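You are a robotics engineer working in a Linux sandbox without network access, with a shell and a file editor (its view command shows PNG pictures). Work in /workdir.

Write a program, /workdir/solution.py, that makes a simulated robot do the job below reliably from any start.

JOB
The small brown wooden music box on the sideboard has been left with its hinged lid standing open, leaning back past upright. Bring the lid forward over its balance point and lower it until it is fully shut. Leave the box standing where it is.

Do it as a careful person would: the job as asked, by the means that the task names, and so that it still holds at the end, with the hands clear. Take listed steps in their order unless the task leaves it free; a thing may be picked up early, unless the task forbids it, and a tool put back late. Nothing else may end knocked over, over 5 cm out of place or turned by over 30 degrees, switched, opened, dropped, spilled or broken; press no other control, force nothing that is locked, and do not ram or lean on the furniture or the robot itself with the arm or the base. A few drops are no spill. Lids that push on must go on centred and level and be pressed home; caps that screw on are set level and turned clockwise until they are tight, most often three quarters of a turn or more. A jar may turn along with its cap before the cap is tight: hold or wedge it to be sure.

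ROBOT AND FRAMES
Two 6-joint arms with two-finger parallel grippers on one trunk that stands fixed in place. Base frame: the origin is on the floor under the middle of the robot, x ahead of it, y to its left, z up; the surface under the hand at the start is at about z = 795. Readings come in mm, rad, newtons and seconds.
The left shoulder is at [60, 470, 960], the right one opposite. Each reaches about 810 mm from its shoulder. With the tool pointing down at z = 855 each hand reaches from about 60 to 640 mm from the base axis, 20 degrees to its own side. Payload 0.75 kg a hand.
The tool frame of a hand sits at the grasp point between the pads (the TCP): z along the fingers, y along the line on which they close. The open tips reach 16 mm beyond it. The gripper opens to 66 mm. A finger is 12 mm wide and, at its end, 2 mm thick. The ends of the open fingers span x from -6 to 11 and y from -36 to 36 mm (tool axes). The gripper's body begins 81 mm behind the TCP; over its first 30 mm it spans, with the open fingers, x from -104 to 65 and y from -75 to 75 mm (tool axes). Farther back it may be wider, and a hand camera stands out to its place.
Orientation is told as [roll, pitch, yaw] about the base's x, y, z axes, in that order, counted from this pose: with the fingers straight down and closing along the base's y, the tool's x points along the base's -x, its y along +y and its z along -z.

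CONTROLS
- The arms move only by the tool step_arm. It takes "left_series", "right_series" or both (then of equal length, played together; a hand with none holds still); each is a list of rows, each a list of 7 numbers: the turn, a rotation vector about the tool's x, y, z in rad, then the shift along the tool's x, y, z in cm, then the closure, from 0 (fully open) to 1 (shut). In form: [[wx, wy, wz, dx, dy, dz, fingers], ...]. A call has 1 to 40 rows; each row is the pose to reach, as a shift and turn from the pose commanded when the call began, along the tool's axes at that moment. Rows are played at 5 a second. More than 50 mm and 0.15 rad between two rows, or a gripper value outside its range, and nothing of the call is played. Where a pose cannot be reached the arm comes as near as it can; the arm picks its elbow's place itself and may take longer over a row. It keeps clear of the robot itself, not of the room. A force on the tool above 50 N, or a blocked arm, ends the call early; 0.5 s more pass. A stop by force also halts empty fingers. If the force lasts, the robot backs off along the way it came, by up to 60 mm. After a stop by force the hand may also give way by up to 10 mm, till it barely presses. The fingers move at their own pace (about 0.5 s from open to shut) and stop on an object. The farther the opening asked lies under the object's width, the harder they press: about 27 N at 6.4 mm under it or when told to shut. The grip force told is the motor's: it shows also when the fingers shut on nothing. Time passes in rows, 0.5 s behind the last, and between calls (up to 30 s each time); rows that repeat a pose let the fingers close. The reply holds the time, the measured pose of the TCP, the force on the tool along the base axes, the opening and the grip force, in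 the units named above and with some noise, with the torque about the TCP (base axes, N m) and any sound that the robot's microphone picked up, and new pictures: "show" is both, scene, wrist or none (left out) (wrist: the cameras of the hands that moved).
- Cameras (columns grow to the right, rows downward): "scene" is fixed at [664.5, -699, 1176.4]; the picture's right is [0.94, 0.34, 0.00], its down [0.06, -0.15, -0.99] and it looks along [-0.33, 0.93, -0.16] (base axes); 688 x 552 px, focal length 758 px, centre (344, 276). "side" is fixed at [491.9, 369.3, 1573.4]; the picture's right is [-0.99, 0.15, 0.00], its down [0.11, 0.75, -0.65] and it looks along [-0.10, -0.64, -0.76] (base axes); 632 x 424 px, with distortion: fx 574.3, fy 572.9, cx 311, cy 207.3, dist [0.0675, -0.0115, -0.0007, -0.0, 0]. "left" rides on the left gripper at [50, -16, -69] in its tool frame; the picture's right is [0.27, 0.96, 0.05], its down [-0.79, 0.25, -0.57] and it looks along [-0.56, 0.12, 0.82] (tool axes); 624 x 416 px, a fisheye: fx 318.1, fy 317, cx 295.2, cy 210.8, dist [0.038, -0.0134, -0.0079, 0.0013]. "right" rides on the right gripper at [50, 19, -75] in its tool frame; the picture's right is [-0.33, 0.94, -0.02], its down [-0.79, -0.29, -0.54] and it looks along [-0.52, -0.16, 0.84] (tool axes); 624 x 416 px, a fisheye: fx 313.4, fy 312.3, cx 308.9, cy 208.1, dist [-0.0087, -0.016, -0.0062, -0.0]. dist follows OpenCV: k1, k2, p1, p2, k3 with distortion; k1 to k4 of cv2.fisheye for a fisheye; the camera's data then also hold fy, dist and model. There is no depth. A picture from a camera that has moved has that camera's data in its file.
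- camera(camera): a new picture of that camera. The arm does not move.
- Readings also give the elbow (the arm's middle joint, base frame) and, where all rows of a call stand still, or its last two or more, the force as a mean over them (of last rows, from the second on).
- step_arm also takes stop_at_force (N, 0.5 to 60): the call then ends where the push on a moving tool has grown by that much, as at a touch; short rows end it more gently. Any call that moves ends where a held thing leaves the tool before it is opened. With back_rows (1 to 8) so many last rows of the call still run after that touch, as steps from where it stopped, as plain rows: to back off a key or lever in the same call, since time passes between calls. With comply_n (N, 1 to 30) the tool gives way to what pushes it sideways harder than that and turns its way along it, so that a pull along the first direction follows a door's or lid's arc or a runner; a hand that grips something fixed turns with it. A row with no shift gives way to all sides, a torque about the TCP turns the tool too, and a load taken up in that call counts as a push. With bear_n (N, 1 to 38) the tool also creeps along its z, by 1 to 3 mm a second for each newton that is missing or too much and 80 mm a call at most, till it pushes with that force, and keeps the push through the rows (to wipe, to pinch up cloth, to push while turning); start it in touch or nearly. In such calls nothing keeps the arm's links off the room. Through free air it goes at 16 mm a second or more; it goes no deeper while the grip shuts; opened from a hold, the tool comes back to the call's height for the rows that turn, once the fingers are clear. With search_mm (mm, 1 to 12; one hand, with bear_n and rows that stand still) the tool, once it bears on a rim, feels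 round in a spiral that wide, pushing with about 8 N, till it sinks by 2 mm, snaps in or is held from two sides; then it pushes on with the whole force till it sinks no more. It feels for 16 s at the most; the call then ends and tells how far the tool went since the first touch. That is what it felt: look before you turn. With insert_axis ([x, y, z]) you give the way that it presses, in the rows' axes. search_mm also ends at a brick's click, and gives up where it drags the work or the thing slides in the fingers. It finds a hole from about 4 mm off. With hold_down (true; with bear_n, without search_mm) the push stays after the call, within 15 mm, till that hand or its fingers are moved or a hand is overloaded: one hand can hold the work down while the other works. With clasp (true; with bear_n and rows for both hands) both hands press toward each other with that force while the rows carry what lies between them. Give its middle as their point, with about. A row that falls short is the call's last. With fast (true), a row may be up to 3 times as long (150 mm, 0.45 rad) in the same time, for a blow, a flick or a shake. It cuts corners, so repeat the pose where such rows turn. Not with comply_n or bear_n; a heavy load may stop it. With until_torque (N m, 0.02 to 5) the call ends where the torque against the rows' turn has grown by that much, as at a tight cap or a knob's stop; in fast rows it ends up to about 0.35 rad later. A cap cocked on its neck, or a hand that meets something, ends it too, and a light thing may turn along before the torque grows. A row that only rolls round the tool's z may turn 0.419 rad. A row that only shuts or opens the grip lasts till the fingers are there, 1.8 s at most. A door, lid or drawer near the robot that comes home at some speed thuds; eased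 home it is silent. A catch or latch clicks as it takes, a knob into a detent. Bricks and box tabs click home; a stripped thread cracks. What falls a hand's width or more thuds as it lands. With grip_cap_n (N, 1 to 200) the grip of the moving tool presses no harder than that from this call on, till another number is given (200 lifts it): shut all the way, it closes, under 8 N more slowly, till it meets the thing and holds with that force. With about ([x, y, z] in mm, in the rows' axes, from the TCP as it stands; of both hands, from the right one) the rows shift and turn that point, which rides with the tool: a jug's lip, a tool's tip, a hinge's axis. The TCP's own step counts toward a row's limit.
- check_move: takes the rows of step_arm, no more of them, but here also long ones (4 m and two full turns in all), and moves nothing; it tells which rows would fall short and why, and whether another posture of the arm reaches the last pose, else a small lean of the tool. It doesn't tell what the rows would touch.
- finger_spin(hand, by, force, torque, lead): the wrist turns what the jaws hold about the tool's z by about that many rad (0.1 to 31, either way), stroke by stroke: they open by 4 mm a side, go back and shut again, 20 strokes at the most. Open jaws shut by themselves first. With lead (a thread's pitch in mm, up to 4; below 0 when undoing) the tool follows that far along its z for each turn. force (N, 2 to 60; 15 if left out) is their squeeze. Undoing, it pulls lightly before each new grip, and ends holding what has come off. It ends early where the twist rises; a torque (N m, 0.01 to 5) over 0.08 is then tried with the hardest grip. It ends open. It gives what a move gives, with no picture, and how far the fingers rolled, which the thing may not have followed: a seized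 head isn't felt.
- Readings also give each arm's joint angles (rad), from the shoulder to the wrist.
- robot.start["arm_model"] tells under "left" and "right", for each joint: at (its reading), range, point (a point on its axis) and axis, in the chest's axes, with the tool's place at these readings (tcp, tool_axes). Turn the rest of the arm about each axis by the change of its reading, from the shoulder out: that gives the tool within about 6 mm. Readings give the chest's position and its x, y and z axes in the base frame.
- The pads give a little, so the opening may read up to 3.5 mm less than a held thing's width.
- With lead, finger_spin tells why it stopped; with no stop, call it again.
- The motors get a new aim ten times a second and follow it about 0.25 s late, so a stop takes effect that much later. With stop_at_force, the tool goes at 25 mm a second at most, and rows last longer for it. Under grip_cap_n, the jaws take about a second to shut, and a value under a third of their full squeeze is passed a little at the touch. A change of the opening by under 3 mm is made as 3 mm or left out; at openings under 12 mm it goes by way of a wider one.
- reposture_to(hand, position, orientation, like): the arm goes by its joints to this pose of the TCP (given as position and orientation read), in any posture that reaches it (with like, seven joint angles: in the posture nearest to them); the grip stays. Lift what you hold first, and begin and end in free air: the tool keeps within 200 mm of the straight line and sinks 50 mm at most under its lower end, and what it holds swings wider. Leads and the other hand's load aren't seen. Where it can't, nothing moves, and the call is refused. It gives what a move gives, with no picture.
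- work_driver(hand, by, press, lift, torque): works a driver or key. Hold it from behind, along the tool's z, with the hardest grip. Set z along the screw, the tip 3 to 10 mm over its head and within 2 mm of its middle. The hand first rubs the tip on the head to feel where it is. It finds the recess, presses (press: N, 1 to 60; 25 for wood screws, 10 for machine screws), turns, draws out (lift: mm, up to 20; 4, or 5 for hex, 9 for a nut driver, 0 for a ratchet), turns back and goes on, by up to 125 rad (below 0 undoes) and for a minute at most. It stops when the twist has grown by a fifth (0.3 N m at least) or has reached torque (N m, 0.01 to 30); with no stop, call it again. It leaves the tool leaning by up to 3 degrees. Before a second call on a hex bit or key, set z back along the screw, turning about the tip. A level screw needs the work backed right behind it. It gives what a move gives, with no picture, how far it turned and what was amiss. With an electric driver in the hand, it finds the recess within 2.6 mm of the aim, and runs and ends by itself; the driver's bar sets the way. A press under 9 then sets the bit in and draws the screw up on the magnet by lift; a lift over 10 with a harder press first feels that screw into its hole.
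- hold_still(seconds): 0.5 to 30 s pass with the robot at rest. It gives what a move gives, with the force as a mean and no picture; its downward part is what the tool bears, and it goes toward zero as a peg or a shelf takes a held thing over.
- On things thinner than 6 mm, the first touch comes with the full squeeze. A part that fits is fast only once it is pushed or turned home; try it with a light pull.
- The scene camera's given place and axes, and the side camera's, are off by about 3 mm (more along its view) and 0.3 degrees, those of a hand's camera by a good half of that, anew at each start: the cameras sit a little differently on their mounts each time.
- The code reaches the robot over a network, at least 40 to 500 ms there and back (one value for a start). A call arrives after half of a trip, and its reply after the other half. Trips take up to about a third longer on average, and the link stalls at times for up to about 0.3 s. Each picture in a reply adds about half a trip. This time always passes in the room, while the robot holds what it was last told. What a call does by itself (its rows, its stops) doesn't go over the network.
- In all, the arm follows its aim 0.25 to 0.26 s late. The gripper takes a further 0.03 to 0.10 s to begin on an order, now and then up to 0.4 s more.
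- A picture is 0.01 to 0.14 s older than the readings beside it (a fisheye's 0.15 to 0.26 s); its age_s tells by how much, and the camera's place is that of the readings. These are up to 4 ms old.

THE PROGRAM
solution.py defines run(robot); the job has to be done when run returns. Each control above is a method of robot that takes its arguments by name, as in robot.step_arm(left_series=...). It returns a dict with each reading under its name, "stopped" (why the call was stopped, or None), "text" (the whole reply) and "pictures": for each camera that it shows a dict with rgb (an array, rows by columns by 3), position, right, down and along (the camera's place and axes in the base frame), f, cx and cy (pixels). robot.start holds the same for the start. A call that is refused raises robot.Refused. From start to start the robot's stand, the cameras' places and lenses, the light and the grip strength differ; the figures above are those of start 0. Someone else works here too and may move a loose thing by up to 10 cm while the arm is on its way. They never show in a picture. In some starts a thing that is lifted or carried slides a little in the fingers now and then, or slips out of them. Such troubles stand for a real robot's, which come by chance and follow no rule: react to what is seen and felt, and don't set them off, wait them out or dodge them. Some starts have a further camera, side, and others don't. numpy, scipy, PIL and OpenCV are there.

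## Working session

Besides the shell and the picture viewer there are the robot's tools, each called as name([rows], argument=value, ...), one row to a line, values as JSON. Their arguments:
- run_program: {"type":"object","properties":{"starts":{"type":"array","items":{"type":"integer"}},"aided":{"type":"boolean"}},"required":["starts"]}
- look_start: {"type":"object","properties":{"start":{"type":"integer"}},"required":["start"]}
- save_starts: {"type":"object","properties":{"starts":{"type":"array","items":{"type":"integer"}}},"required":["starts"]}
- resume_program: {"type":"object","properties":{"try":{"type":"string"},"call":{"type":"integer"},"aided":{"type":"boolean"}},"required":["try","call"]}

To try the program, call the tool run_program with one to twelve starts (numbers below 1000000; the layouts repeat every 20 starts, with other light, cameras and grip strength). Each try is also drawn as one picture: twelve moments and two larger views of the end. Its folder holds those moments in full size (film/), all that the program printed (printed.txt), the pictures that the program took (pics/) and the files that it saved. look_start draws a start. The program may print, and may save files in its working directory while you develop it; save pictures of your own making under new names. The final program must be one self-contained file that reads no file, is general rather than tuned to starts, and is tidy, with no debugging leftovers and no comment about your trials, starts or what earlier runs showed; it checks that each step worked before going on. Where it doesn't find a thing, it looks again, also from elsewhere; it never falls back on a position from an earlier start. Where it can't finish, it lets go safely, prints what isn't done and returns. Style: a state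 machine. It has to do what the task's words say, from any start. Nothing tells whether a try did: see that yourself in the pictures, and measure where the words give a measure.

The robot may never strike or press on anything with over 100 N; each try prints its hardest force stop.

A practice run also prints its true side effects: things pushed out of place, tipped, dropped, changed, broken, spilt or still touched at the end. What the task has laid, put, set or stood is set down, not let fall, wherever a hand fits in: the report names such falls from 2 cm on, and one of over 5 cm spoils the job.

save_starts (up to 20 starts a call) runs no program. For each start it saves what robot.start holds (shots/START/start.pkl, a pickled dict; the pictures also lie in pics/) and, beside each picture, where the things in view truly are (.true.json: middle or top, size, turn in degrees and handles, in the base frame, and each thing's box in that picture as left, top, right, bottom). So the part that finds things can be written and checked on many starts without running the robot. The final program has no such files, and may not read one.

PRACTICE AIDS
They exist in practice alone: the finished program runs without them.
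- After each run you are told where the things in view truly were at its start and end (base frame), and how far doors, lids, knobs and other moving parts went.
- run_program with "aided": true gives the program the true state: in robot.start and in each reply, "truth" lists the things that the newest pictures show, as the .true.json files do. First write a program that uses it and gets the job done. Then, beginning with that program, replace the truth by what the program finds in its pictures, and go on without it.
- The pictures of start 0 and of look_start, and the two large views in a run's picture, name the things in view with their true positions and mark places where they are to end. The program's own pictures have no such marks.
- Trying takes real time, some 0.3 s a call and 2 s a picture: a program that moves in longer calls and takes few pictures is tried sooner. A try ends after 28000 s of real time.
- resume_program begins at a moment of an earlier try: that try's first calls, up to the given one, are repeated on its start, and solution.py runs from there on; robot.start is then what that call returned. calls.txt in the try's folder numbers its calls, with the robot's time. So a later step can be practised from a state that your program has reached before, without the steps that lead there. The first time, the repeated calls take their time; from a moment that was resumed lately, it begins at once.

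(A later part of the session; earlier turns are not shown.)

```bash
cd /workdir; for s in 408 411 414; do echo == $s; awk '/^pinch/{p=$0} /^turn/&&!f{f=1;print p} /^release/{if(f){print;exit}} f&&!/^check/' runs/020_start$s/trace.txt | sed -E 's/ t [0-9.]+//; s/ +/ /g' | cut -c1-190; done; echo; for f in runs/020_start*/trace.txt; do awk '/^turn/{f=1} /^release/{exit} f&&/^TRACK/{gsub(/[\[\]]/," ");printf "%s ",$4} END{print ""}' $f; done
```

```text
== 408
pinch l p [504.2 106.7 935.3] err [-0.6 -1.4 -2.5] rot [-0.2 0.4 0.5] g 10.9 q [61. -0. 68. -3.] F [0.3, -0.1, 1.4] lid 88.8 [499.0, 47.0, 814.0] -43.0 []
turn l p [498.4 100.8 934.4] err [-0.2 0.3 -4. ] rot [-0.1 0.5 0.4] g 10.4 q [62. -7. 68. 0.] F [3.3, -2.2, 0.6] lid 81.4 [500.0, 48.0, 814.0] -44.0 []
TRACK [2. 1.7 0.8] [-0.7 81.1] {'scene': 0.49, 'right': 0.86, 'side': 0.91}
turn l p [492.1 94.9 934. ] err [-0.3 1. -3.5] rot [-0. 1. 0.4] g 10.4 q [ 62. -13. 68. 4.] F [-12.5, 14.5, -5.8] lid 77.4 [500.0, 48.0, 815.0] -44.0 []
TRACK [1.9 1.5 2.6] [-0.7 74.8] {'scene': 0.45, 'right': 0.8, 'side': 0.84}
turn l p [486.1 87.2 935.8] err [-0.3 -0.3 0.1] rot [-0.2 0.5 -0.4] g 10.4 q [ 62. -19. 69. 8.] F [2.0, 0.0, 1.6] lid 75.1 [500.0, 46.0, 818.0] -45.0 []
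TRACK [ 3.7 -0.4 5. ] [-2.3 69. ] {'scene': 0.38, 'right': 0.75, 'side': 0.72}
turn l p [479.7 83.4 929.9] err [-0.2 2.1 -3.4] rot [ 0.2 0.7 -0. ] g 10.4 q [ 62. -26. 70. 12.] F [-11.1, 16.2, -5.2] lid 68.1 [500.0, 47.0, 817.0] -44.0 []
TRACK [ 2.6 -0. 5.2] [-1.8 62.4] {'scene': 0.42, 'right': 0.73, 'side': 0.81}
turn l p [474. 79.1 925.8] err [-0.1 3.8 -4.3] rot [ 0.3 0.6 -0.2] g 10.4 q [ 61. -32. 72. 16.] F [-14.6, 22.7, -5.8] lid 62.7 [499.0, 47.0, 817.0] -44.0 []
TRACK [1.9 0.8 6.2] [-1.1 56.4] {'scene': 0.33, 'right': 0.68, 'side': 0.81}
turn l p [468.1 73.9 920.9] err [-0.8 4.6 -5.3] rot [0.5 1. 0.5] g 10.4 q [ 60. -37. 76. 19.] F [-15.6, 27.5, -5.6] lid 57.3 [498.0, 46.0, 817.0] -43.0 []
TRACK [0.8 1.7 6.5] [ 0. 49.9] {'scene': 0.28, 'right': 0.65, 'side': 0.84}
turn l p [464.4 68.4 916.3] err [ 0.1 4.6 -5.4] rot [0.6 1.3 0.5] g 10.4 q [ 58. -42. 78. 21.] F [-15.6, 29.2, -4.8] lid 51.5 [498.0, 45.0, 818.0] -43.0 []
TRACK [0.2 2.2 8.5] [ 0.9 46.6] {'scene': 0.25, 'right': 0.39, 'side': 0.83}
turn l p [459.9 62.9 912. ] err [-0.2 4.2 -4.5] rot [0.6 1.2 0.4] g 10.4 q [ 57. -47. 80. 23.] F [-16.0, 28.5, -3.1] lid 47.1 [497.0, 44.0, 819.0] -42.0 []
TRACK [-0.3 -1.1 1.7] [ 0.5 49.9] {'scene': 0.25, 'right': 0.29, 'side': 0.69}
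release l p [459.9 59.6 915.3] err [-0.2 0.9 -1.2] rot [ 0.5 0.1 -0. ] g 66.0 q [ 56. -48. 80. 23.] F [-5.2, 8.3, 0.5] lid 48.2 [497.0, 45.0, 814.0] -42.0 []
== 411
pinch l p [505.1 68. 981.7] err [-0.5 0.2 1.5] rot [-0.3 0.2 -0. ] g 11.5 q [ 53. -1. 69. -18.] F [-15.1, 13.2, -0.2] lid 83.6 [490.0, 12.0, 849.0] -58.0 []
turn l p [498.7 64.1 979.4] err [1.1 1.1 0.3] rot [-0.2 0.9 0.3] g 11.5 q [ 56. -7. 67. -14.] F [11.0, -11.0, 13.3] lid 78.4 [491.0, 12.0, 849.0] -59.0 []
TRACK [ 0.3 -0.4 1.3] [-0.2 78.8] {'scene': 0.59, 'right': 0.86, 'side': 0.66}
turn l p [490.9 59.9 976. ] err [ 0.2 0.8 -1.3] rot [0.1 0.8 0.6] g 11.5 q [ 59. -14. 64. -10.] F [10.5, -13.0, 10.8] lid 72.2 [491.0, 12.0, 849.0] -59.0 []
TRACK [ 1.2 -0.1 0.9] [-0.5 72.5] {'scene': 0.59, 'right': 0.84, 'side': 0.68}
turn l p [485.4 56.4 971.4] err [ 1.8 1.4 -3.3] rot [0.4 0.6 0.6] g 11.2 q [ 63. -22. 62. -5.] F [9.7, -12.9, 10.3] lid 65.9 [493.0, 13.0, 849.0] -60.0 []
TRACK [ 2.8 -0.7 1.3] [-1.7 65.9] {'scene': 0.55, 'right': 0.82, 'side': 0.67}
turn l p [478.5 52.4 966.4] err [ 2.3 1.6 -5.1] rot [0.3 1. 0.5] g 10.8 q [ 65. -29. 61. -0.] F [8.7, -11.9, 7.2] lid 59.7 [493.0, 13.0, 849.0] -61.0 []
TRACK [ 4.3 -1.1 1.4] [-2.5 59.1] {'scene': 0.53, 'right': 0.83, 'side': 0.67}
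turn l p [471.5 48.1 965.5] err [ 2.9 1.5 -2. ] rot [-0.1 1. 0.3] g 10.5 q [ 67. -36. 61. 5.] F [2.1, 1.8, -0.9] lid 57.1 [494.0, 12.0, 852.0] -62.0 []
TRACK [ 3.4 -4.4 6.1] [-3.5 53.4] {'scene': 0.37, 'right': 0.74, 'side': 0.64}
turn l p [462.7 43.5 961.4] err [ 1. 0.4 -1.5] rot [-0.2 0.9 0.3] g 10.5 q [ 68. -44. 63. 11.] F [1.6, 1.2, 1.6] lid 53.0 [492.0, 11.0, 853.0] -62.0 []
TRACK [ 0.7 -5.3 8.6] [-2.6 47.9] {'scene': 0.32, 'right': 0.68, 'side': 0.59}
turn l p [455.8 41.1 955.3] err [-0.5 0.8 -2.3] rot [-0.5 1. 0.6] g 10.5 q [ 69. -50. 65. 17.] F [-2.7, 7.1, 0.6] lid 48.1 [491.0, 11.0, 853.0] -61.0 []
TRACK [-1.5 -4.9 9. ] [-2. 42.3] {'scene': 0.38, 'right': 0.57, 'side': 0.58}
release l p [456.5 39.8 957.4] err [ 0.2 -0.5 -0.2] rot [-0.1 0.2 0.1] g 65.5 q [ 69. -51. 64. 17.] F [-3.3, 8.9, -1.3] lid 48.5 [493.0, 12.0, 849.0] -61.0 []
== 414
pinch r p [531.8 13.3 954.4] err [-0.4 -0. 3.1] rot [-0. 0.1 0.3] g 10.2 q [ 51. 31. 48. -45.] F [-21.0, -15.3, 0.0] lid 94.0 [495.0, 77.0, 827.0] -109.0 []
turn r p [525.4 15.8 955.7] err [ 2.5 -0.4 2.1] rot [ 0.6 0.1 -0.3] g 10.2 q [ 57. 27. 41. -46.] F [19.0, 11.9, 6.2] lid 90.1 [496.0, 78.0, 827.0] -109.0 []
TRACK [ 0.1 0.2 -0.7] [ 0.1 90.1] {'scene': 0.6, 'left': 0.82, 'side': 0.84}
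turn r p [517.4 19.1 956.6] err [2. 0.4 3.6] rot [ 0.4 0.4 -0.1] g 10.3 q [ 61. 22. 36. -45.] F [14.3, 8.4, 8.2] lid 84.9 [496.0, 78.0, 827.0] -109.0 []
TRACK [ 0.4 0.3 -1.4] [ 0.1 85. ] {'scene': 0.62, 'left': 0.78, 'side': 0.85}
turn r p [509.1 23.3 957. ] err [1.3 2.1 5.5] rot [0.5 0.2 0.3] g 10.3 q [ 66. 16. 31. -43.] F [11.7, 9.5, 7.7] lid 79.3 [496.0, 78.0, 827.0] -109.0 []
TRACK [ 1.5 0.8 -1.7] [ 0.2 79.2] {'scene': 0.64, 'left': 0.76, 'side': 0.85}
turn r p [500.3 27.8 956.4] err [0.3 4.3 7. ] rot [ 0.6 -0.1 0.3] g 10.3 q [ 70. 6. 25. -37.] F [10.0, 8.9, 9.2] lid 73.4 [497.0, 79.0, 827.0] -109.0 []
TRACK [2. 2. 1.2] [ 0.4 72.6] {'scene': 0.73, 'left': 0.74, 'side': 0.84}
turn r p [490.5 31.9 954.6] err [-1.7 6.5 8.1] rot [ 0.6 -0.2 0.9] g 10.3 q [ 73. -6. 21. -28.] F [9.9, 14.1, 7.8] lid 67.5 [497.0, 79.0, 827.0] -109.0 []
TRACK [1.6 1.6 1.5] [ 0.5 67.1] {'scene': 0.59, 'left': 0.74, 'side': 0.83}
turn r p [480.9 35.8 951.6] err [-4. 8.4 8.7] rot [ 1. -0.4 0.9] g 10.3 q [ 77. -25. 17. -12.] F [6.4, 14.8, 6.5] lid 61.8 [498.0, 79.0, 827.0] -110.0 []
TRACK [ 2.7 -0.1 1.2] [-0.4 61.1] {'scene': 0.65, 'left': 0.73, 'side': 0.86}
turn r p [470.7 39.9 946.2] err [-7. 10.4 7.6] rot [ 0.7 -0.6 1.6] g 10.3 q [ 80. -50. 16. 9.] F [3.9, 13.5, 3.3] lid 55.5 [499.0, 78.0, 827.0] -110.0 []
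TRACK [ 3.7 -1.5 0.6] [-0.8 54.7] {'scene': 0.66, 'left': 0.71, 'side': 0.84}
turn r p [467.3 37.6 940.6] err [-3.3 5.8 6.9] rot [1. 0. 0.8] g 10.3 q [ 83. -72. 17. 29.] F [0.9, 3.3, 3.2] lid 50.9 [505.0, 72.0, 827.0] -112.0 []
TRACK [ 8.6 -8.4 0.4] [-2.4 50.2] {'scene': 0.64, 'left': 0.76, 'side': 0.81}
turn r p [459.8 39.2 934.1] err [-2.9 3.7 5.8] rot [0.7 0. 0.5] g 10.3 q [ 85. -91. 20. 44.] F [1.8, 1.5, 4.3] lid 45.6 [505.0, 71.0, 827.0] -112.0 []
TRACK [ 8.4 -9.3 1.1] [-3.1 44.9] {'scene': 0.61, 'left': 0.8, 'side': 0.82}
release r p [461.3 37.4 933.4] err [-1.4 1.9 5.1] rot [0.6 0.1 0.2] g 66.0 q [ 85. -91. 20. 44.] F [-2.7, -5.7, 2.5] lid 45.6 [505.0, 71.0, 827.0] -112.0 []

-2.5 -2.4 -2. -0.5 -1. -0.5 -0. 1.1 1.7 
0.5 0.3 0.1 0.4 -0.2 -0.1 -0.1 -0.2 0.2 
3.8 4.5 5. 5.1 4.6 3.9 2.7 
0.8 2.6 5. 5.2 6.2 6.5 8.5 1.7 
-3.9 -1.4 0.1 0.3 -0.9 -1.1 -0.9 1. 
1.3 0.9 1.3 1.4 6.1 8.6 9. 
-0.8 -0.8 -0.1 -1.1 -0.5 0.1 -0.4 
-0.7 -1.4 -1.7 1.2 1.5 1.2 0.6 0.4 1.1 
-0.6 -1.3 -0.4 -0.6 -1.1 -0.4 1.8 2.8 
0. 0.4 0.8 0.6 0.9 0.7 1.1 1. 1.2 
-0.1 0.2 0.2 0.2 0.1 0. 1.4 
-0.4 1.6 1.8 1.5 1.2 0.5 
```

```bash
cd /workdir && ls dev && wc -l dev/final.py && cat dev/final.py | sed -n 1,420p
```

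```text
aided.py
base.py
calib.py
col.py
data.py
faults.py
final.py
final_v1.py
final_v2.py
force.py
half.py
mont.py
summ.py
t1.py
thud.py
treach.py
tscore.py
tseq.py
tstart.py
ttrack.py
tv.py
tver.py
vision.py
vision_v1.py
wrap.py
752 dev/final.py
"""Shut the lid of the music box.

A model of the box is fitted to the pictures of all cameras. One hand then straddles the lid's top edge with open
fingers, and the rear finger draws the lid along its arc, eases it home and presses it lightly. The other hand watches.
If the box begins to slide before the hinge gives, the fingers pinch the lid and turn it about the hinge instead.
"""
from contextlib import suppress
from dataclasses import dataclass
from enum import Enum, auto
from itertools import product
from typing import NamedTuple

import cv2
import numpy as np
from scipy import ndimage
from scipy.spatial.transform import Rotation

UP = np.array([0.0, 0.0, 1.0])

# The robot (mm, s).
SHOULDERS = {"left": np.array([60.0, 470.0, 960.0]), "right": np.array([60.0, -470.0, 960.0])}
EASY_REACH = 570.0  # from shoulder to wrist, with the elbow still bent
ROW_TIME = 0.2
ROW_TURN = 0.12
ROWS_PER_CALL = 40

# The hand, in tool axes (mm).
TOOL_DOWN = np.diag([-1.0, 1.0, -1.0])
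WRIST = np.array([0.0, 0.0, -200.0])
GUNSIGHT = np.array([14.0, 0.0, 16.0])  # the hand's camera has a clear view past this point
TIP_REACH = 16.0
TIP_SPREAD = 34.0
FINGER_HULL = np.array([[x, y, z] for xs, ys, z in (((-3, 7), (32, 37), 17), ((-28, 34), (32, 60), -50))
                        for x in xs for y in ys], float)

# The box (mm). Its size is only a first guess for the fit.
TYPICAL_SIZE = np.array([130.0, 90.0, 76.0])
LID_THICKNESS = 8.0
LID_OVERHANG_FRONT = 7.5
LID_OVERHANG_SIDE = 2.0
HINGE_GAP = 1.5

# The search (mm, rad).
VIEW_STANDOFF, VIEW_HEIGHT = 310.0, 340.0
LID_ANGLES = np.radians([0, 12, 30, 50, 72, 96])
SEARCH_SPACE = np.s_[240:780:20, -460:480:20, 680:1020:20]
SEARCH_AIMS = [np.array([500.0, y, 850.0]) for y in (0.0, 250.0, -250.0)]
OUTLINE_SPACING = 6.0
PLAINLY_SEEN, PARTLY_SEEN = 0.45, 0.3  # shares of the outline

# How far a camera may be from where it is said to be: turn (rad) and shift (mm).
FIXED_CAMERA_SPREAD = np.repeat([np.radians(0.3), 3.0], 3)
HAND_CAMERA_SPREAD = np.repeat([np.radians(3.0), 5.0], 3)
CORRECTED_CAMERA_SPREAD = np.repeat([np.radians(0.1), 0.5], 3)

# The stroke (mm, rad, mm/s, N).
FORK_ANGLE = np.radians(85)  # the fingers stay parallel to a lid at this angle
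LEANS = np.radians(np.arange(10, 60, 5))
TOUCH_INSET = 30.0  # from the lid's free edge
TOUCH_ASIDE = 0.29  # share of the width from the lid's middle, where its knob is
HOOK_GAP = 32.0
HOVER_HEIGHT = 65.0
LIFT_OFF = 55.0
TIPPED_ANGLE, LOWERED_ANGLE = np.radians([45, 16])
GAP_STEP, ARC_STEP = 5.5, np.radians(5.5)
TRAVEL_SPEED, NEAR_SPEED, DRAW_SPEED, EASE_SPEED = 130.0, 40.0, 17.0, 1.0
EASE_STEP = 3.0
PRESS_FORCE, PINCH_FORCE = 11.0, 20.0

# How far the lid may be seen from the angle expected: untouched, under the finger and shut.
LID_AT_REST, LID_IN_TOW, SHUT_ANGLE = np.radians([8, 24, 4.5])
# How far the box may be seen from its place (mm, rad) before the stroke is planned anew.
BOX_SHIFT, BOX_TURN = 12.0, np.radians(7)
# How far the box may slide along with the finger (mm) before the lid is pinched.
BOX_SLIDE = 3.5

MAX_SETBACKS, MAX_DRAGS = 6, 3


class Setback(Exception):
    """A step did not work."""


class Pose(NamedTuple):
    position: np.ndarray
    axes: np.ndarray

    def shifted(self, shift):
        return Pose(self.position + shift, self.axes)

    def steps_to(self, goal, length):
        """Poses along the straight way to the goal, about that far apart."""
        shift, turn = goal.position - self.position, Rotation.from_matrix(self.axes.T @ goal.axes).as_rotvec()
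        count = max(1, round(np.linalg.norm(shift) / length), np.ceil(np.linalg.norm(turn) / ROW_TURN))
        return [Pose(self.position + share * shift, self.axes @ Rotation.from_rotvec(share * turn).as_matrix())
                for share in np.arange(1, count + 1) / count]


def tool_pose(reading, side):
    axes = Rotation.from_euler("xyz", reading[f"{side}_orientation"]).as_matrix() @ TOOL_DOWN
    return Pose(np.array(reading[f"{side}_position"], float), axes)


def unit(v):
    return v / np.linalg.norm(v, axis=-1, keepdims=True)


# ------------------------------------------------------------------------------------------------------------ the box

CUBE_CORNERS = np.array(list(product((0.0, 1.0), repeat=3)))


class Box(NamedTuple):
    """The middle of the hinge, the heading of the box's back, its size and the lid's angle (0 is shut)."""
    x: float
    y: float
    z: float
    heading: float
    width: float
    depth: float
    height: float
    angle: float

    @classmethod
    def around(cls, middle, heading, size, angle):
        box = cls(0.0, 0.0, 0.0, heading, *size, angle)
        return cls(*(middle - box.middle), *box[3:])

    @property
    def hinge(self):
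        return np.array(self[:3])

    @property
    def size(self):
        return np.array(self[4:7])

    @property
    def lid_length(self):
        return self.depth + LID_OVERHANG_FRONT

    @property
    def axis(self):
        """Along the hinge, toward the left as seen from the box's front."""
        return np.array([-np.sin(self.heading), np.cos(self.heading), 0.0])

    @property
    def middle(self):
        """About the middle of the box together with its open lid."""
        return self.hinge + 0.35 * self.depth * self.spoke(0.0)

    def spoke(self, angle):
        """From the hinge toward the free edge of a lid at that angle."""
        return np.array([-np.cos(self.heading) * np.cos(angle), -np.sin(self.heading) * np.cos(angle), np.sin(angle)])

    def outward(self, angle):
        """Out of the top face of a lid at that angle."""
        return self.spoke(angle + np.pi / 2)

    def blocks(self):
        """Body and lid, each as a corner and its three edges."""
        front, spoke, lid_width = self.spoke(0.0), self.spoke(self.angle), self.width + 2 * LID_OVERHANG_SIDE
        body = np.array([self.width * self.axis, self.depth * front, -self.height * UP])
        lid = np.array([lid_width * self.axis, self.lid_length * spoke, LID_THICKNESS * self.outward(self.angle)])
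        return ((self.hinge - body[0] / 2 + HINGE_GAP * (front - UP), body),
                (self.hinge - lid[0] / 2 + HINGE_GAP * spoke, lid))

    def outline(self, eye):
        """Points on the outline seen from the eye: their blocks, their places in them and their edges' directions."""
        blocks, parts, places, tangents = self.blocks(), [], [], []
        for part, (corner, edges) in enumerate(blocks):
            local_eye = np.linalg.solve(edges.T, eye - corner)
            facing = np.array([local_eye < 0, local_eye > 1])
            for k, a, b in product(range(3), (0, 1), (0, 1)):
                i, j = (k + 1) % 3, (k + 2) % 3
                if facing[a, i] == facing[b, j]:
                    continue
                count = max(1, int(np.linalg.norm(edges[k]) / OUTLINE_SPACING))
                place = np.empty((count, 3))
                place[:, i], place[:, j], place[:, k] = a, b, (np.arange(count) + 0.5) / count
                place = place[~rays_meet(eye, corner + place @ edges, *blocks[1 - part])]
                parts += [part] * len(place)
                tangents += [unit(edges[k])] * len(place)
                places.append(place)
        return np.array(parts), np.vstack(places), np.array(tangents)

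    def points(self, parts, places):
        body, lid = (corner + places @ edges for corner, edges in self.blocks())
        return np.where(parts[:, None] == 0, body, lid)


def rays_meet(eye, points, corner, edges, margin=3.0):
    """Whether the lines from the eye through the points pass through a block."""
    lengths, axes = np.linalg.norm(edges, axis=1), unit(edges)
    start, way = axes @ (eye - corner), (points - eye) @ axes.T + 1e-9
    low, high = (-margin - start) / way, (lengths + margin - start) / way
    return np.minimum(low, high).max(axis=1) < np.maximum(low, high).min(axis=1)


# ------------------------------------------------------------------------------------------------------------- seeing

def sample(image, pixels):
    pixels = pixels.astype(np.float32)
    return cv2.remap(image, pixels[..., 0], pixels[..., 1], cv2.INTER_LINEAR, borderMode=cv2.BORDER_CONSTANT)


def wood_map(rgb):
    """How much each pixel looks like red-brown wood (0 to 1), free of colour cast. Glaring varnish counts half."""
    high, low = rgb.max(axis=2), rgb.min(axis=2)
    pale = (low > 0.7 * high) & (low > 60) & (high < 250)
    if pale.any():
        cast = np.median(rgb[pale] / high[pale][:, None], axis=0)
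        rgb = rgb * cast.mean() / cast
    redness = (rgb[..., 0] - rgb[..., 1]) / (rgb[..., 0] + rgb[..., 1] + 20)
    return np.interp(redness, [0.015, 0.06, 0.2], [0, 0.5, 1]).astype(np.float32)


class View:
    """One picture. An 'error' is a turn about the view's pivot and a shift: it takes true places to read ones."""

    def __init__(self, name, picture, reading):
        self.name = name
        self.position = np.array(picture["position"], float)
        self.axes = np.array([picture["right"], picture["down"], picture["along"]], float)
        self.focal = np.array([picture["f"], picture.get("fy", picture["f"])])
        self.centre = np.array([picture["cx"], picture["cy"]])
        self.fisheye = picture.get("model") == "fisheye"
        self.dist = picture.get("dist", np.zeros(5))
        self.rgb = cv2.GaussianBlur(np.asarray(picture["rgb"], np.float32), (0, 0), 0.7)
        self.free = np.ones(self.rgb.shape[:2], np.float32)
        self.pivot, self.spread = self.position, FIXED_CAMERA_SPREAD
        if name in SHOULDERS:
            self.pivot, tool = tool_pose(reading, name)
            self.spread = HAND_CAMERA_SPREAD
            for mirror in (1, -1):
                finger = self.project(self.pivot + (FINGER_HULL * [1, mirror, 1]) @ tool.T)
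                cv2.fillConvexPoly(self.free, cv2.convexHull(finger.round().astype(np.int32)), 0)
        self.wood = wood_map(self.rgb) * self.free

    def eye(self, error):
        return self.pivot + (self.position - self.pivot - error[3:]) @ cv2.Rodrigues(error[:3])[0]

    def correct(self, error):
        """Takes a known error out of the camera's place."""
        self.position, self.axes = self.eye(error), self.axes @ cv2.Rodrigues(error[:3])[0]
        self.pivot, self.spread = self.position, CORRECTED_CAMERA_SPREAD

    def project(self, points, error=None):
        if error is not None:
            points = self.pivot + (points - self.pivot) @ cv2.Rodrigues(error[:3])[0].T + error[3:]
        local = (points - self.position) @ self.axes.T
        off_axis = np.hypot(local[:, 0], local[:, 1])[:, None] + 1e-9
        way, angle = local[:, :2] / off_axis, np.arctan2(off_axis, local[:, 2:])
        if self.fisheye:
            radius, terms = angle, self.dist[:4]
        else:
            radius, terms = np.tan(np.minimum(angle, 1.2)), [self.dist[0], self.dist[1], self.dist[4]]
        bend = 1 + sum(k * np.minimum(radius, 1.2) ** (2 * n + 2) for n, k in enumerate(terms))
        return self.centre + self.focal * way * radius * bend

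    def lump_score(self, points):
        """How much each point looks like the middle of a wooden lump of the box's size."""
        table = cv2.integral(self.wood)
        pixels = self.project(points)
        half = 0.42 * TYPICAL_SIZE[0] * self.focal[0] / np.linalg.norm(points - self.position, axis=1)

        def wood_within(reach):
            (x0, y0), (x1, y1) = (np.clip(pixels + sign * reach[:, None], 0, self.wood.shape[::-1]).astype(int).T
                                  for sign in (-1, 1))
            return table[y1, x1] - table[y0, x1] - table[y1, x0] + table[y0, x0]

        inner = wood_within(half)
        return np.maximum(inner - (wood_within(2 * half) - inner) / 3, 0) / (2 * half) ** 2

    def align(self, box):
        """Slides the box's silhouette as far as the camera may be off. Gives the best match and its error."""
        shapes = [self.project(corner + CUBE_CORNERS @ edges) for corner, edges in box.blocks()]
        low, high = np.vstack(shapes).min(axis=0), np.vstack(shapes).max(axis=0)
        cell, rim = (high - low).max() / 40, 5
        sight = box.middle - self.position
        spread = self.focal[0] * (self.spread[0] + 20 / np.linalg.norm(sight)) / cell
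        play = int(2.5 * spread) + 1
        solid = np.zeros((41 + 2 * rim, 41 + 2 * rim), np.float32)
        for shape in shapes:
            cv2.fillConvexPoly(solid, cv2.convexHull(((shape - low) / cell + rim).round().astype(np.int32)), 1)
        grown = cv2.dilate(solid, cv2.getStructuringElement(cv2.MORPH_ELLIPSE, (2 * rim + 1, 2 * rim + 1)))
        steps = (np.arange(len(solid) + 2 * play) - rim - play) * cell
        patch = sample(self.wood, low + np.dstack(np.meshgrid(steps, steps)))
        shifts = np.dstack(np.meshgrid(*[np.arange(-play, play + 1)] * 2))
        match = cv2.matchTemplate(patch, 2 * solid - grown, cv2.TM_CCORR) / solid.sum()
        match = match - 0.02 * (shifts ** 2).sum(axis=2) / spread ** 2
        best = np.unravel_index(match.argmax(), match.shape)
        turn = np.cross(unit(sight), (shifts[best] * cell / self.focal) @ self.axes[:2])
        return match[best], np.r_[turn, np.cross(turn, self.pivot - self.position)]

    def find_edges(self, box, error, reach):
        """Seeks the wood's border across the model's outline, up to reach pixels away."""
        parts, places, tangents = box.outline(self.eye(error))
        points = box.points(parts, places)
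        pixels = self.project(points, error)
        normals = unit(self.project(points + tangents, error) - pixels)[:, ::-1] * [1, -1]
        inside = self.project(box.points(parts, np.full_like(places, 0.5)), error)
        normals *= np.sign(((pixels - inside) * normals).sum(axis=1, keepdims=True))
        steps = np.arange(-reach - 4, reach + 4.1, 0.5)
        lines = pixels[:, None] + steps[:, None] * normals[:, None]
        free = ndimage.minimum_filter1d(sample(self.free, lines), 13, axis=1) > 0.99
        drop = ndimage.correlate1d(sample(self.wood, lines), np.repeat([1, 0, -1], [6, 3, 6]) / 6, axis=1)
        drop *= free & (np.abs(steps) <= reach)
        contrast = np.linalg.norm(np.gradient(sample(self.rgb, lines), axis=1), axis=2)
        rough = (drop * (1 - 0.4 * np.abs(steps) / reach)).argmax(axis=1)
        weights = contrast ** 4 * (np.abs(steps - steps[rough, None]) <= 2) + 1e-9
        offsets = weights @ steps / weights.sum(axis=1)
        found = drop[np.arange(len(rough)), rough] > 0.3
        targets = pixels + offsets[:, None] * normals
        agreement = np.sum(found * np.exp(-(offsets / 2) ** 2)) / len(parts)
        length = OUTLINE_SPACING * len(parts) / (2 * box.size.sum())
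        return Edges(parts[found], places[found], targets[found], normals[found], agreement, length)


class Edges(NamedTuple):
    """Outline points with the pixels found for them."""
    parts: np.ndarray
    places: np.ndarray
    targets: np.ndarray
    normals: np.ndarray
    agreement: float  # the share of the outline that lies on such pixels
    length: float  # of the whole outline, against the box's size

    @property
    def evidence(self):
        """A longer outline explains more, so that an open box's body does not pass for a shut box."""
        return self.agreement * self.length ** 0.7

    def misses(self, view, values):
        pixels = view.project(Box(*values[:8]).points(self.parts, self.places), values[8:])
        return ((pixels - self.targets) * self.normals).sum(axis=1)


@dataclass
class Sighting:
    box: Box
    errors: dict
    agreement: dict
    score: float

    def witnesses(self, share):
        """How many cameras show more than that share of the outline."""
        return sum(agreement > share for agreement in self.agreement.values())


def refine(views, box, errors, known_size):
    """Fits the box and all cameras' errors to the outlines together."""
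    size, scale_spread, shape_spread = (TYPICAL_SIZE, 0.12, 0.06) if known_size is None else (known_size, 0.01, 0.01)
    values = np.concatenate([box, *errors])
    expected = np.r_[box[:4], size, box.angle, np.zeros(6 * len(views))]
    spreads = np.concatenate([[100, 100, 100, 1], shape_spread * size, [0.3], *(view.spread for view in views)])
    covariance = np.diag(spreads ** 2)
    covariance[4:7, 4:7] += scale_spread ** 2 * np.outer(size, size)
    prior = np.linalg.inv(covariance)
    for reach in (14, 12, 10, 8, 6, 5, 4, 3):
        edges = [view.find_edges(Box(*values[:8]), error, reach)
                 for view, error in zip(views, values[8:].reshape(-1, 6))]
        for _ in range(2):
            curvature, slope = prior.copy(), prior @ (values - expected)
            for n, (view, found) in enumerate(zip(views, edges)):
                own = np.r_[:8, 8 + 6 * n:14 + 6 * n]
                misses = found.misses(view, values[own])
                rates = np.array([found.misses(view, values[own] + 1e-4 * way) - misses for way in np.eye(14)]) / 1e-4
                weighted = rates * 0.5 / (1 + (misses / (0.3 * reach)) ** 2)
                curvature[np.ix_(own, own)] += weighted @ rates.T
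                slope[own] += weighted @ misses
            values = values - np.linalg.solve(curvature, slope)
            values[4:8] = np.clip(values[4:8], [*0.6 * size, -0.03], [*1.5 * size, 2.2])
    box = Box(*values[:8])
    errors = {view.name: error for view, error in zip(views, values[8:].reshape(-1, 6))}
    edges = {view.name: view.find_edges(box, errors[view.name], 3) for view in views}
    strain = (values - expected) @ prior @ (values - expected)
    score = sum(found.evidence for found in edges.values()) - 0.005 * strain
    return Sighting(box, errors, {name: found.agreement for name, found in edges.items()}, score)


def fit(views, guesses, known_size=None):
    """Refines the guess whose silhouette matches best."""
    aligned = [(box, *zip(*(view.align(box) for view in views))) for box in guesses]
    box, _, errors = max(aligned, key=lambda entry: sum(entry[1]))
    return refine(views, box, errors, known_size)


def locate(views, angles):
    """Tries boxes with their lids at these angles, turned every way, at the likeliest places in front of the robot."""
    grid = np.moveaxis(np.mgrid[SEARCH_SPACE], 0, -1).astype(float)
    lumps = sum(view.lump_score(grid.reshape(-1, 3)) for view in views).reshape(grid.shape[:3])
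    peaks = lumps == ndimage.maximum_filter(lumps, 5)
    middles = grid[peaks][np.argsort(-lumps[peaks])[:5]]
    groups = [[Box.around(middle, heading, TYPICAL_SIZE, angle) for middle, heading in product(middles, headings)]
              for headings in np.radians(np.arange(-180, 180, 15)).reshape(-1, 2) for angle in angles]
    best = sorted((fit(views, guesses) for guesses in groups), key=lambda sighting: sighting.score)[-3:]
    return max(best + [fit(views, [sighting.box]) for sighting in best], key=lambda sighting: sighting.score)


def track(views, box):
    """Finds a known box again near its place, with the lid at any angle. In a close call the box's own angle wins."""
    sightings = [fit(views, [box._replace(angle=angle)], box.size) for angle in (box.angle, *LID_ANGLES)]
    return max(sightings, key=lambda sighting: sighting.score - min((sighting.box.angle - box.angle) ** 2, 0.25))


# ------------------------------------------------------------------------------------------------------------- moving

class Arm:
    """Moves one hand."""

    def __init__(self, robot, side):
        self.robot, self.side, self.shoulder = robot, side, SHOULDERS[side]
        self.reading = robot.start
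        self.command = self.guided_to = self.pose
        self.trim, self.yielding = np.zeros(3), False
        self.closure = 0.0
        eye = np.array(robot.start["pictures"][side]["position"], float)
        self.camera = (eye - self.pose.position) @ self.pose.axes
        self.safe_eye_height = eye[2]
```

```bash
cd /workdir && sed -n 405,760p dev/final.py
```

```text
# ------------------------------------------------------------------------------------------------------------- moving

class Arm:
    """Moves one hand."""

    def __init__(self, robot, side):
        self.robot, self.side, self.shoulder = robot, side, SHOULDERS[side]
        self.reading = robot.start
        self.command = self.guided_to = self.pose
        self.trim, self.yielding = np.zeros(3), False
        self.closure = 0.0
        eye = np.array(robot.start["pictures"][side]["position"], float)
        self.camera = (eye - self.pose.position) @ self.pose.axes
        self.safe_eye_height = eye[2]

    @property
    def pose(self):
        return tool_pose(self.reading, self.side)

    @property
    def upward_force(self):
        return self.reading[f"{self.side}_ft_force"][2]

    @property
    def finger_gap(self):
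        return self.reading[f"{self.side}_finger_gap"]

    @property
    def soft_up(self):
        """Upward around the shoulder. The arm gives that way, so a push along it drags nothing sideways."""
        outward = unit(self.pose.position - self.shoulder)
        return unit(UP - outward * outward[2])

    def stretch(self, pose):
        return np.linalg.norm(pose.position + pose.axes @ WRIST - self.shoulder)

    def series(self, poses):
        position, axes = self.command
        rows = [np.r_[Rotation.from_matrix(axes.T @ pose.axes).as_rotvec(), (pose.position - position) @ axes / 10,
                      self.closure] for pose in poses]
        return {f"{self.side}_series": np.array(rows).tolist()}

    def can_reach(self, poses):
        return "every row is in reach" in self.robot.check_move(**self.series(poses))["text"]

    def move(self, goal, speed):
        """Goes straight to the goal and comes to rest."""
        poses = self.command.steps_to(goal, speed * ROW_TIME) + [goal]
        for first in range(0, len(poses), ROWS_PER_CALL):
            part = poses[first:first + ROWS_PER_CALL]
            self.reading = self.robot.step_arm(**self.series(part))
            self.command = part[-1]
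            if self.reading["stopped"] or "out of reach" in self.reading["text"]:
                self.command = self.pose
                raise Setback(f"the {self.side} arm stopped short: {self.reading['stopped'] or 'out of reach'}")

    def guide(self, goal, speed):
        """Like move, but makes up for the soft joints' sag unless the arm is to yield. Gives the rest of the way."""
        self.move(goal if self.yielding else goal.shifted(self.trim), speed)
        self.guided_to = goal
        rest = goal.position - self.pose.position
        self.trim = np.clip(self.trim + 0.8 * rest, -28, 28)
        return rest

    def guide_stepwise(self, goal):
        for pose in self.guided_to.steps_to(goal, GAP_STEP):
            self.guide(pose, DRAW_SPEED)

    def grip(self, closure):
        self.closure = closure
        self.reading = self.robot.step_arm(**self.series([self.command] * 3), grip_cap_n=PINCH_FORCE)

    def look_at(self, target):
        """Aims the hand's camera at the target from well above, on the arm's own side and within easy reach."""
        level = (target - self.shoulder) * [1, 1, 0]
        for outreach in np.linspace(max(np.linalg.norm(level) - VIEW_STANDOFF, 200), 200, 15):
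            eye = self.shoulder + outreach * unit(level)
            eye[2] = np.clip(target[2] + VIEW_HEIGHT, self.safe_eye_height, self.safe_eye_height + 120)
            turn, _ = Rotation.align_vectors([unit(target - eye), np.cross(UP, unit(level))],
                                             [unit(GUNSIGHT - self.camera), [0, 1, 0]], weights=[1000, 1])
            pose = Pose(eye - turn.apply(self.camera), turn.as_matrix())
            if self.stretch(pose) < EASY_REACH:
                break
        self.move(pose, TRAVEL_SPEED)


class Fork(NamedTuple):
    """An open hand astride the lid, beside the knob, leaning along the hinge toward its own side."""
    arm: Arm
    box: Box
    lean: float

    def fingers(self, angle):
        """For a lid at that angle: the fingers' tilt, and how far their tips lie from the TCP to either side."""
        return FORK_ANGLE, TIP_SPREAD

    def pose(self, angle, gap=0.0):
        """Puts the rear fingertip that far off the top face of a lid at that angle."""
        box, (tilt, spread) = self.box, self.fingers(angle)
        aside = box.axis * np.sign(box.axis[1] * self.arm.shoulder[1])
        x = np.cos(self.lean) * aside - np.sin(self.lean) * box.spoke(tilt)
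        z = -np.sin(self.lean) * aside - np.cos(self.lean) * box.spoke(tilt)
        tip = (box.hinge + (box.lid_length - TOUCH_INSET) * box.spoke(angle)
               + (LID_THICKNESS + gap) * box.outward(angle) + TOUCH_ASIDE * box.width * aside)
        return Pose(tip - TIP_REACH * z - spread * box.outward(tilt), np.c_[x, np.cross(z, x), z])

    @property
    def first_angle(self):
        return max(self.box.angle, LOWERED_ANGLE)

    def hook_pose(self, height):
        return self.pose(self.first_angle, HOOK_GAP).shifted(height * UP)

    @property
    def path(self):
        return [self.hook_pose(HOVER_HEIGHT), self.hook_pose(0), *map(self.pose, np.linspace(self.first_angle, 0, 6))]

    @property
    def effort(self):
        """Ranks forks: within easy reach first, then as upright as may be, to stay above the things around."""
        stretch = max(map(self.arm.stretch, self.path))
        return max(stretch, EASY_REACH), self.lean, stretch


class Tongs(Fork):
    """The same hand, shut on the lid and tilting with it."""

    def fingers(self, angle):
        return angle, LID_THICKNESS / 2

    @property
    def path(self):
        return list(map(self.pose, np.linspace(self.first_angle, TIPPED_ANGLE, 4)))


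# ------------------------------------------------------------------------------------------------------------ the job

class State(Enum):
    SURVEY = auto()
    HOVER = auto()
    HOOK = auto()
    TIP = auto()
    PINCH = auto()
    TURN = auto()
    RELEASE = auto()
    LOWER = auto()
    EASE = auto()
    VERIFY = auto()
    BACK_OFF = auto()
    GIVE_UP = auto()
    DONE = auto()
    NOT_DONE = auto()


class Job:
    """Each state is a method of the same name that gives the next state, or raises Setback."""

    def __init__(self, robot):
        self.robot = robot
        self.arms = {side: Arm(robot, side) for side in SHOULDERS}
        self.cameras = list(robot.start["pictures"])
        views = [View(name, picture, robot.start) for name, picture in robot.start["pictures"].items()]
        self.aim = locate(views, LID_ANGLES[-1:]).box.middle
        self.sighting = self.seen = self.fork = self.tongs = self.fork_angle = self.fork_gap = None
        self.hand_near = self.lid_touched = self.pressed_home = False
        self.drags = 0

    def run(self):
        state, setbacks = State.SURVEY, 0
        while state not in (State.DONE, State.NOT_DONE):
            try:
                state = getattr(self, state.name.lower())()
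            except (Setback, self.robot.Refused) as setback:
                print(f"{state.name}: {setback}")
                setbacks += 1
                state = State.BACK_OFF if setbacks < MAX_SETBACKS else State.GIVE_UP
        print("Done: the lid is shut." if state is State.DONE else "Not done: the lid could not be seen to be shut.")

    def survey(self):
        """Finds the box with all cameras; if need be, from other places too."""
        angles = LID_ANGLES if self.lid_touched else LID_ANGLES[-1:]
        for aim in [self.aim, *SEARCH_AIMS]:
            for _ in range(2):
                for arm in self.arms.values():
                    arm.look_at(aim)
                views = [self.view(name) for name in self.cameras]
                sighting = locate(views, angles)
                box = sighting.box
                if sighting.witnesses(PLAINLY_SEEN) >= 2 and np.linalg.norm(box.middle - aim) < 60:
                    print(f"The box is at {box.middle.round()}, its lid at {np.degrees(box.angle):.0f} degrees.")
                    self.drags += self.lid_touched and np.linalg.norm((box.middle - self.aim)[:2]) > BOX_SHIFT
                    self.sighting, self.aim = sighting, box.middle
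                    return State.DONE if self.pressed_home and box.angle < SHUT_ANGLE else State.HOVER
                aim = box.middle
        print("The music box was not found.")
        return State.GIVE_UP

    def hover(self):
        """Brings the better placed hand over the lid."""
        if self.drags >= MAX_DRAGS:
            print("The box keeps sliding along with the lid.")
            return State.GIVE_UP
        forks = [Fork(arm, self.sighting.box, lean) for arm, lean in product(self.arms.values(), LEANS)]
        forks.sort(key=lambda fork: fork.effort)
        self.fork = next((fork for fork in forks if fork.arm.can_reach(fork.path)), None)
        if self.fork is None:
            raise Setback("neither hand reaches the lid")
        self.hand_near, self.pressed_home = True, False
        self.fork.arm.move(self.fork.hook_pose(HOVER_HEIGHT), TRAVEL_SPEED)
        self.expect_lid(self.fork.box.angle, LID_AT_REST)
        return State.HOOK

    def hook(self):
        """Lowers the open fingers on both sides of the lid."""
        arm = self.fork.arm
        arm.trim, arm.yielding = np.zeros(3), False
        for height in np.linspace(HOVER_HEIGHT, 0, 9):
            rest = arm.guide(self.fork.hook_pose(height), NEAR_SPEED)
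            if rest[2] < -4 and arm.upward_force > PRESS_FORCE:
                raise Setback("the fingers met something on their way down")
        self.expect_lid(self.fork.box.angle, LID_AT_REST)
        return State.TIP

    def tip(self):
        """Brings the lid forward over its balance point, unless the box slides along."""
        self.lid_touched, self.fork_angle, self.fork_gap = True, self.fork.first_angle, HOOK_GAP
        while self.lid_angle > TIPPED_ANGLE:
            if (self.seen.hinge - self.fork.box.hinge) @ self.seen.spoke(0.0) > BOX_SLIDE:
                print("The box slides along, so the lid is taken between the fingers.")
                return State.PINCH
            self.draw_lid()
        return State.LOWER

    def pinch(self):
        """Shuts the fingers on the lid. From now on the arm yields and rests on it, which holds the box down."""
        arm, self.fork_angle = self.fork.arm, self.seen.angle - ARC_STEP
        box = self.fork.box._replace(angle=self.fork_angle)
        self.tongs = min((Tongs(arm, box, lean) for lean in LEANS), key=lambda tongs: tongs.effort)
        arm.guide_stepwise(self.tongs.pose(self.fork_angle))
        arm.grip(1.0)
        if not 0.25 < arm.finger_gap / LID_THICKNESS < 2:
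            raise Setback("the fingers did not shut on the lid")
        arm.yielding = True
        return State.TURN

    def turn(self):
        """Turns the pinched lid about its hinge as far as the wrist allows, steering the box to keep its place."""
        tongs = self.tongs
        while self.lid_angle > TIPPED_ANGLE and tongs.arm.can_reach([tongs.pose(self.fork_angle - 1.5 * ARC_STEP)]):
            self.fork_angle -= ARC_STEP
            tongs.arm.guide(tongs.pose(self.fork_angle), DRAW_SPEED)
            self.expect_lid(self.lid_angle, LID_IN_TOW, leeway=2)
            drift = np.subtract(self.seen, self.fork.box) * [1, 1, 0, 1, 0, 0, 0, 0]
            tongs = tongs._replace(box=Box(*(tongs.box - drift / 3)))
        return State.RELEASE

    def release(self):
        """Lets go of the lid and sets the open hand upright again."""
        self.fork_angle, self.fork_gap = self.seen.angle, HOOK_GAP
        self.fork.arm.grip(0.0)
        self.fork.arm.guide_stepwise(self.fork.pose(self.fork_angle, self.fork_gap))
        return State.LOWER

    def lower(self):
        """Lowers the lid until it is nearly shut."""
        while self.fork_gap > 0 or self.lid_angle > LOWERED_ANGLE:
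            self.draw_lid()
        return State.EASE

    def ease(self):
        """Creeps down until the lid, lying on the box, holds the finger up."""
        arm, shut_height = self.fork.arm, self.fork.pose(0.0).position[2]
        down, heights = -arm.soft_up, [np.inf] * 3 + [arm.pose.position[2]]
        while heights[-1] > shut_height - 25:
            arm.move(arm.command.shifted(EASE_STEP * down), EASE_SPEED)
            heights.append(arm.pose.position[2])
            pressing = heights[-3] - heights[-1] < 1 and arm.upward_force > PRESS_FORCE
            if pressing or heights[-5] - heights[-1] < 1.5:
                self.pressed_home = True
                return State.VERIFY
        raise Setback("the finger did not feel the lid come home")

    def verify(self):
        """Takes the hand away and looks whether the lid stays shut."""
        self.withdraw()
        self.expect_lid(0.0, SHUT_ANGLE)
        return State.DONE

    def back_off(self):
        self.withdraw()
        return State.SURVEY

    def give_up(self):
        with suppress(Setback, self.robot.Refused):
            self.withdraw()
        return State.NOT_DONE

    @property
    def lid_angle(self):
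        """The lid's angle as last seen, or as the finger must have brought it if that is lower."""
        return min(self.seen.angle, self.fork_angle)

    def view(self, name):
        reading = self.arms[name].reading if name in self.arms else None
        return View(name, self.robot.camera(camera=name)["pictures"][name], reading)

    def expect_lid(self, angle, tolerance, leeway=1):
        """Checks, with the cameras that have not moved, that the box is in its place and the lid at that angle."""
        views = [self.view(name) for name in self.cameras if name != self.fork.arm.side]
        for view in views:
            view.correct(self.sighting.errors[view.name])
        expected = self.sighting.box._replace(angle=angle)
        now = track(views, expected)
        if not now.witnesses(PARTLY_SEEN):
            raise Setback("the box is no longer seen where it was")
        shift, turn = np.linalg.norm((now.box.hinge - expected.hinge)[:2]), abs(now.box.heading - expected.heading)
        if shift > leeway * BOX_SHIFT or turn > leeway * BOX_TURN:
            raise Setback("the box has moved")
        if abs(now.box.angle - angle) > tolerance:
            raise Setback(f"the lid is at {np.degrees(now.box.angle):.0f} degrees, not at {np.degrees(angle):.0f}")
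        self.seen = now.box

    def draw_lid(self):
        """Takes the rear finger one step toward the lid or, once there, along its arc."""
        if self.fork_gap > 0:
            self.fork_gap = max(self.fork_gap - GAP_STEP, 0)
        else:
            self.fork_angle -= ARC_STEP
        self.fork.arm.guide(self.fork.pose(self.fork_angle, self.fork_gap), DRAW_SPEED)
        self.expect_lid(self.lid_angle, LID_IN_TOW)

    def withdraw(self):
        """Lifts the working hand off the lid and takes it back to where it watches from."""
        if not self.hand_near:
            return
        arm, above = self.fork.arm, self.fork.hook_pose(HOVER_HEIGHT)
        if arm.closure:
            self.release()
        lift = np.clip(above.position[2] - arm.command.position[2], 0, LIFT_OFF)
        arm.move(arm.command.shifted(lift * arm.soft_up), NEAR_SPEED)
        arm.move(above, TRAVEL_SPEED)
        arm.look_at(self.aim)
        self.hand_near = False


def run(robot):
    Job(robot).run()
```

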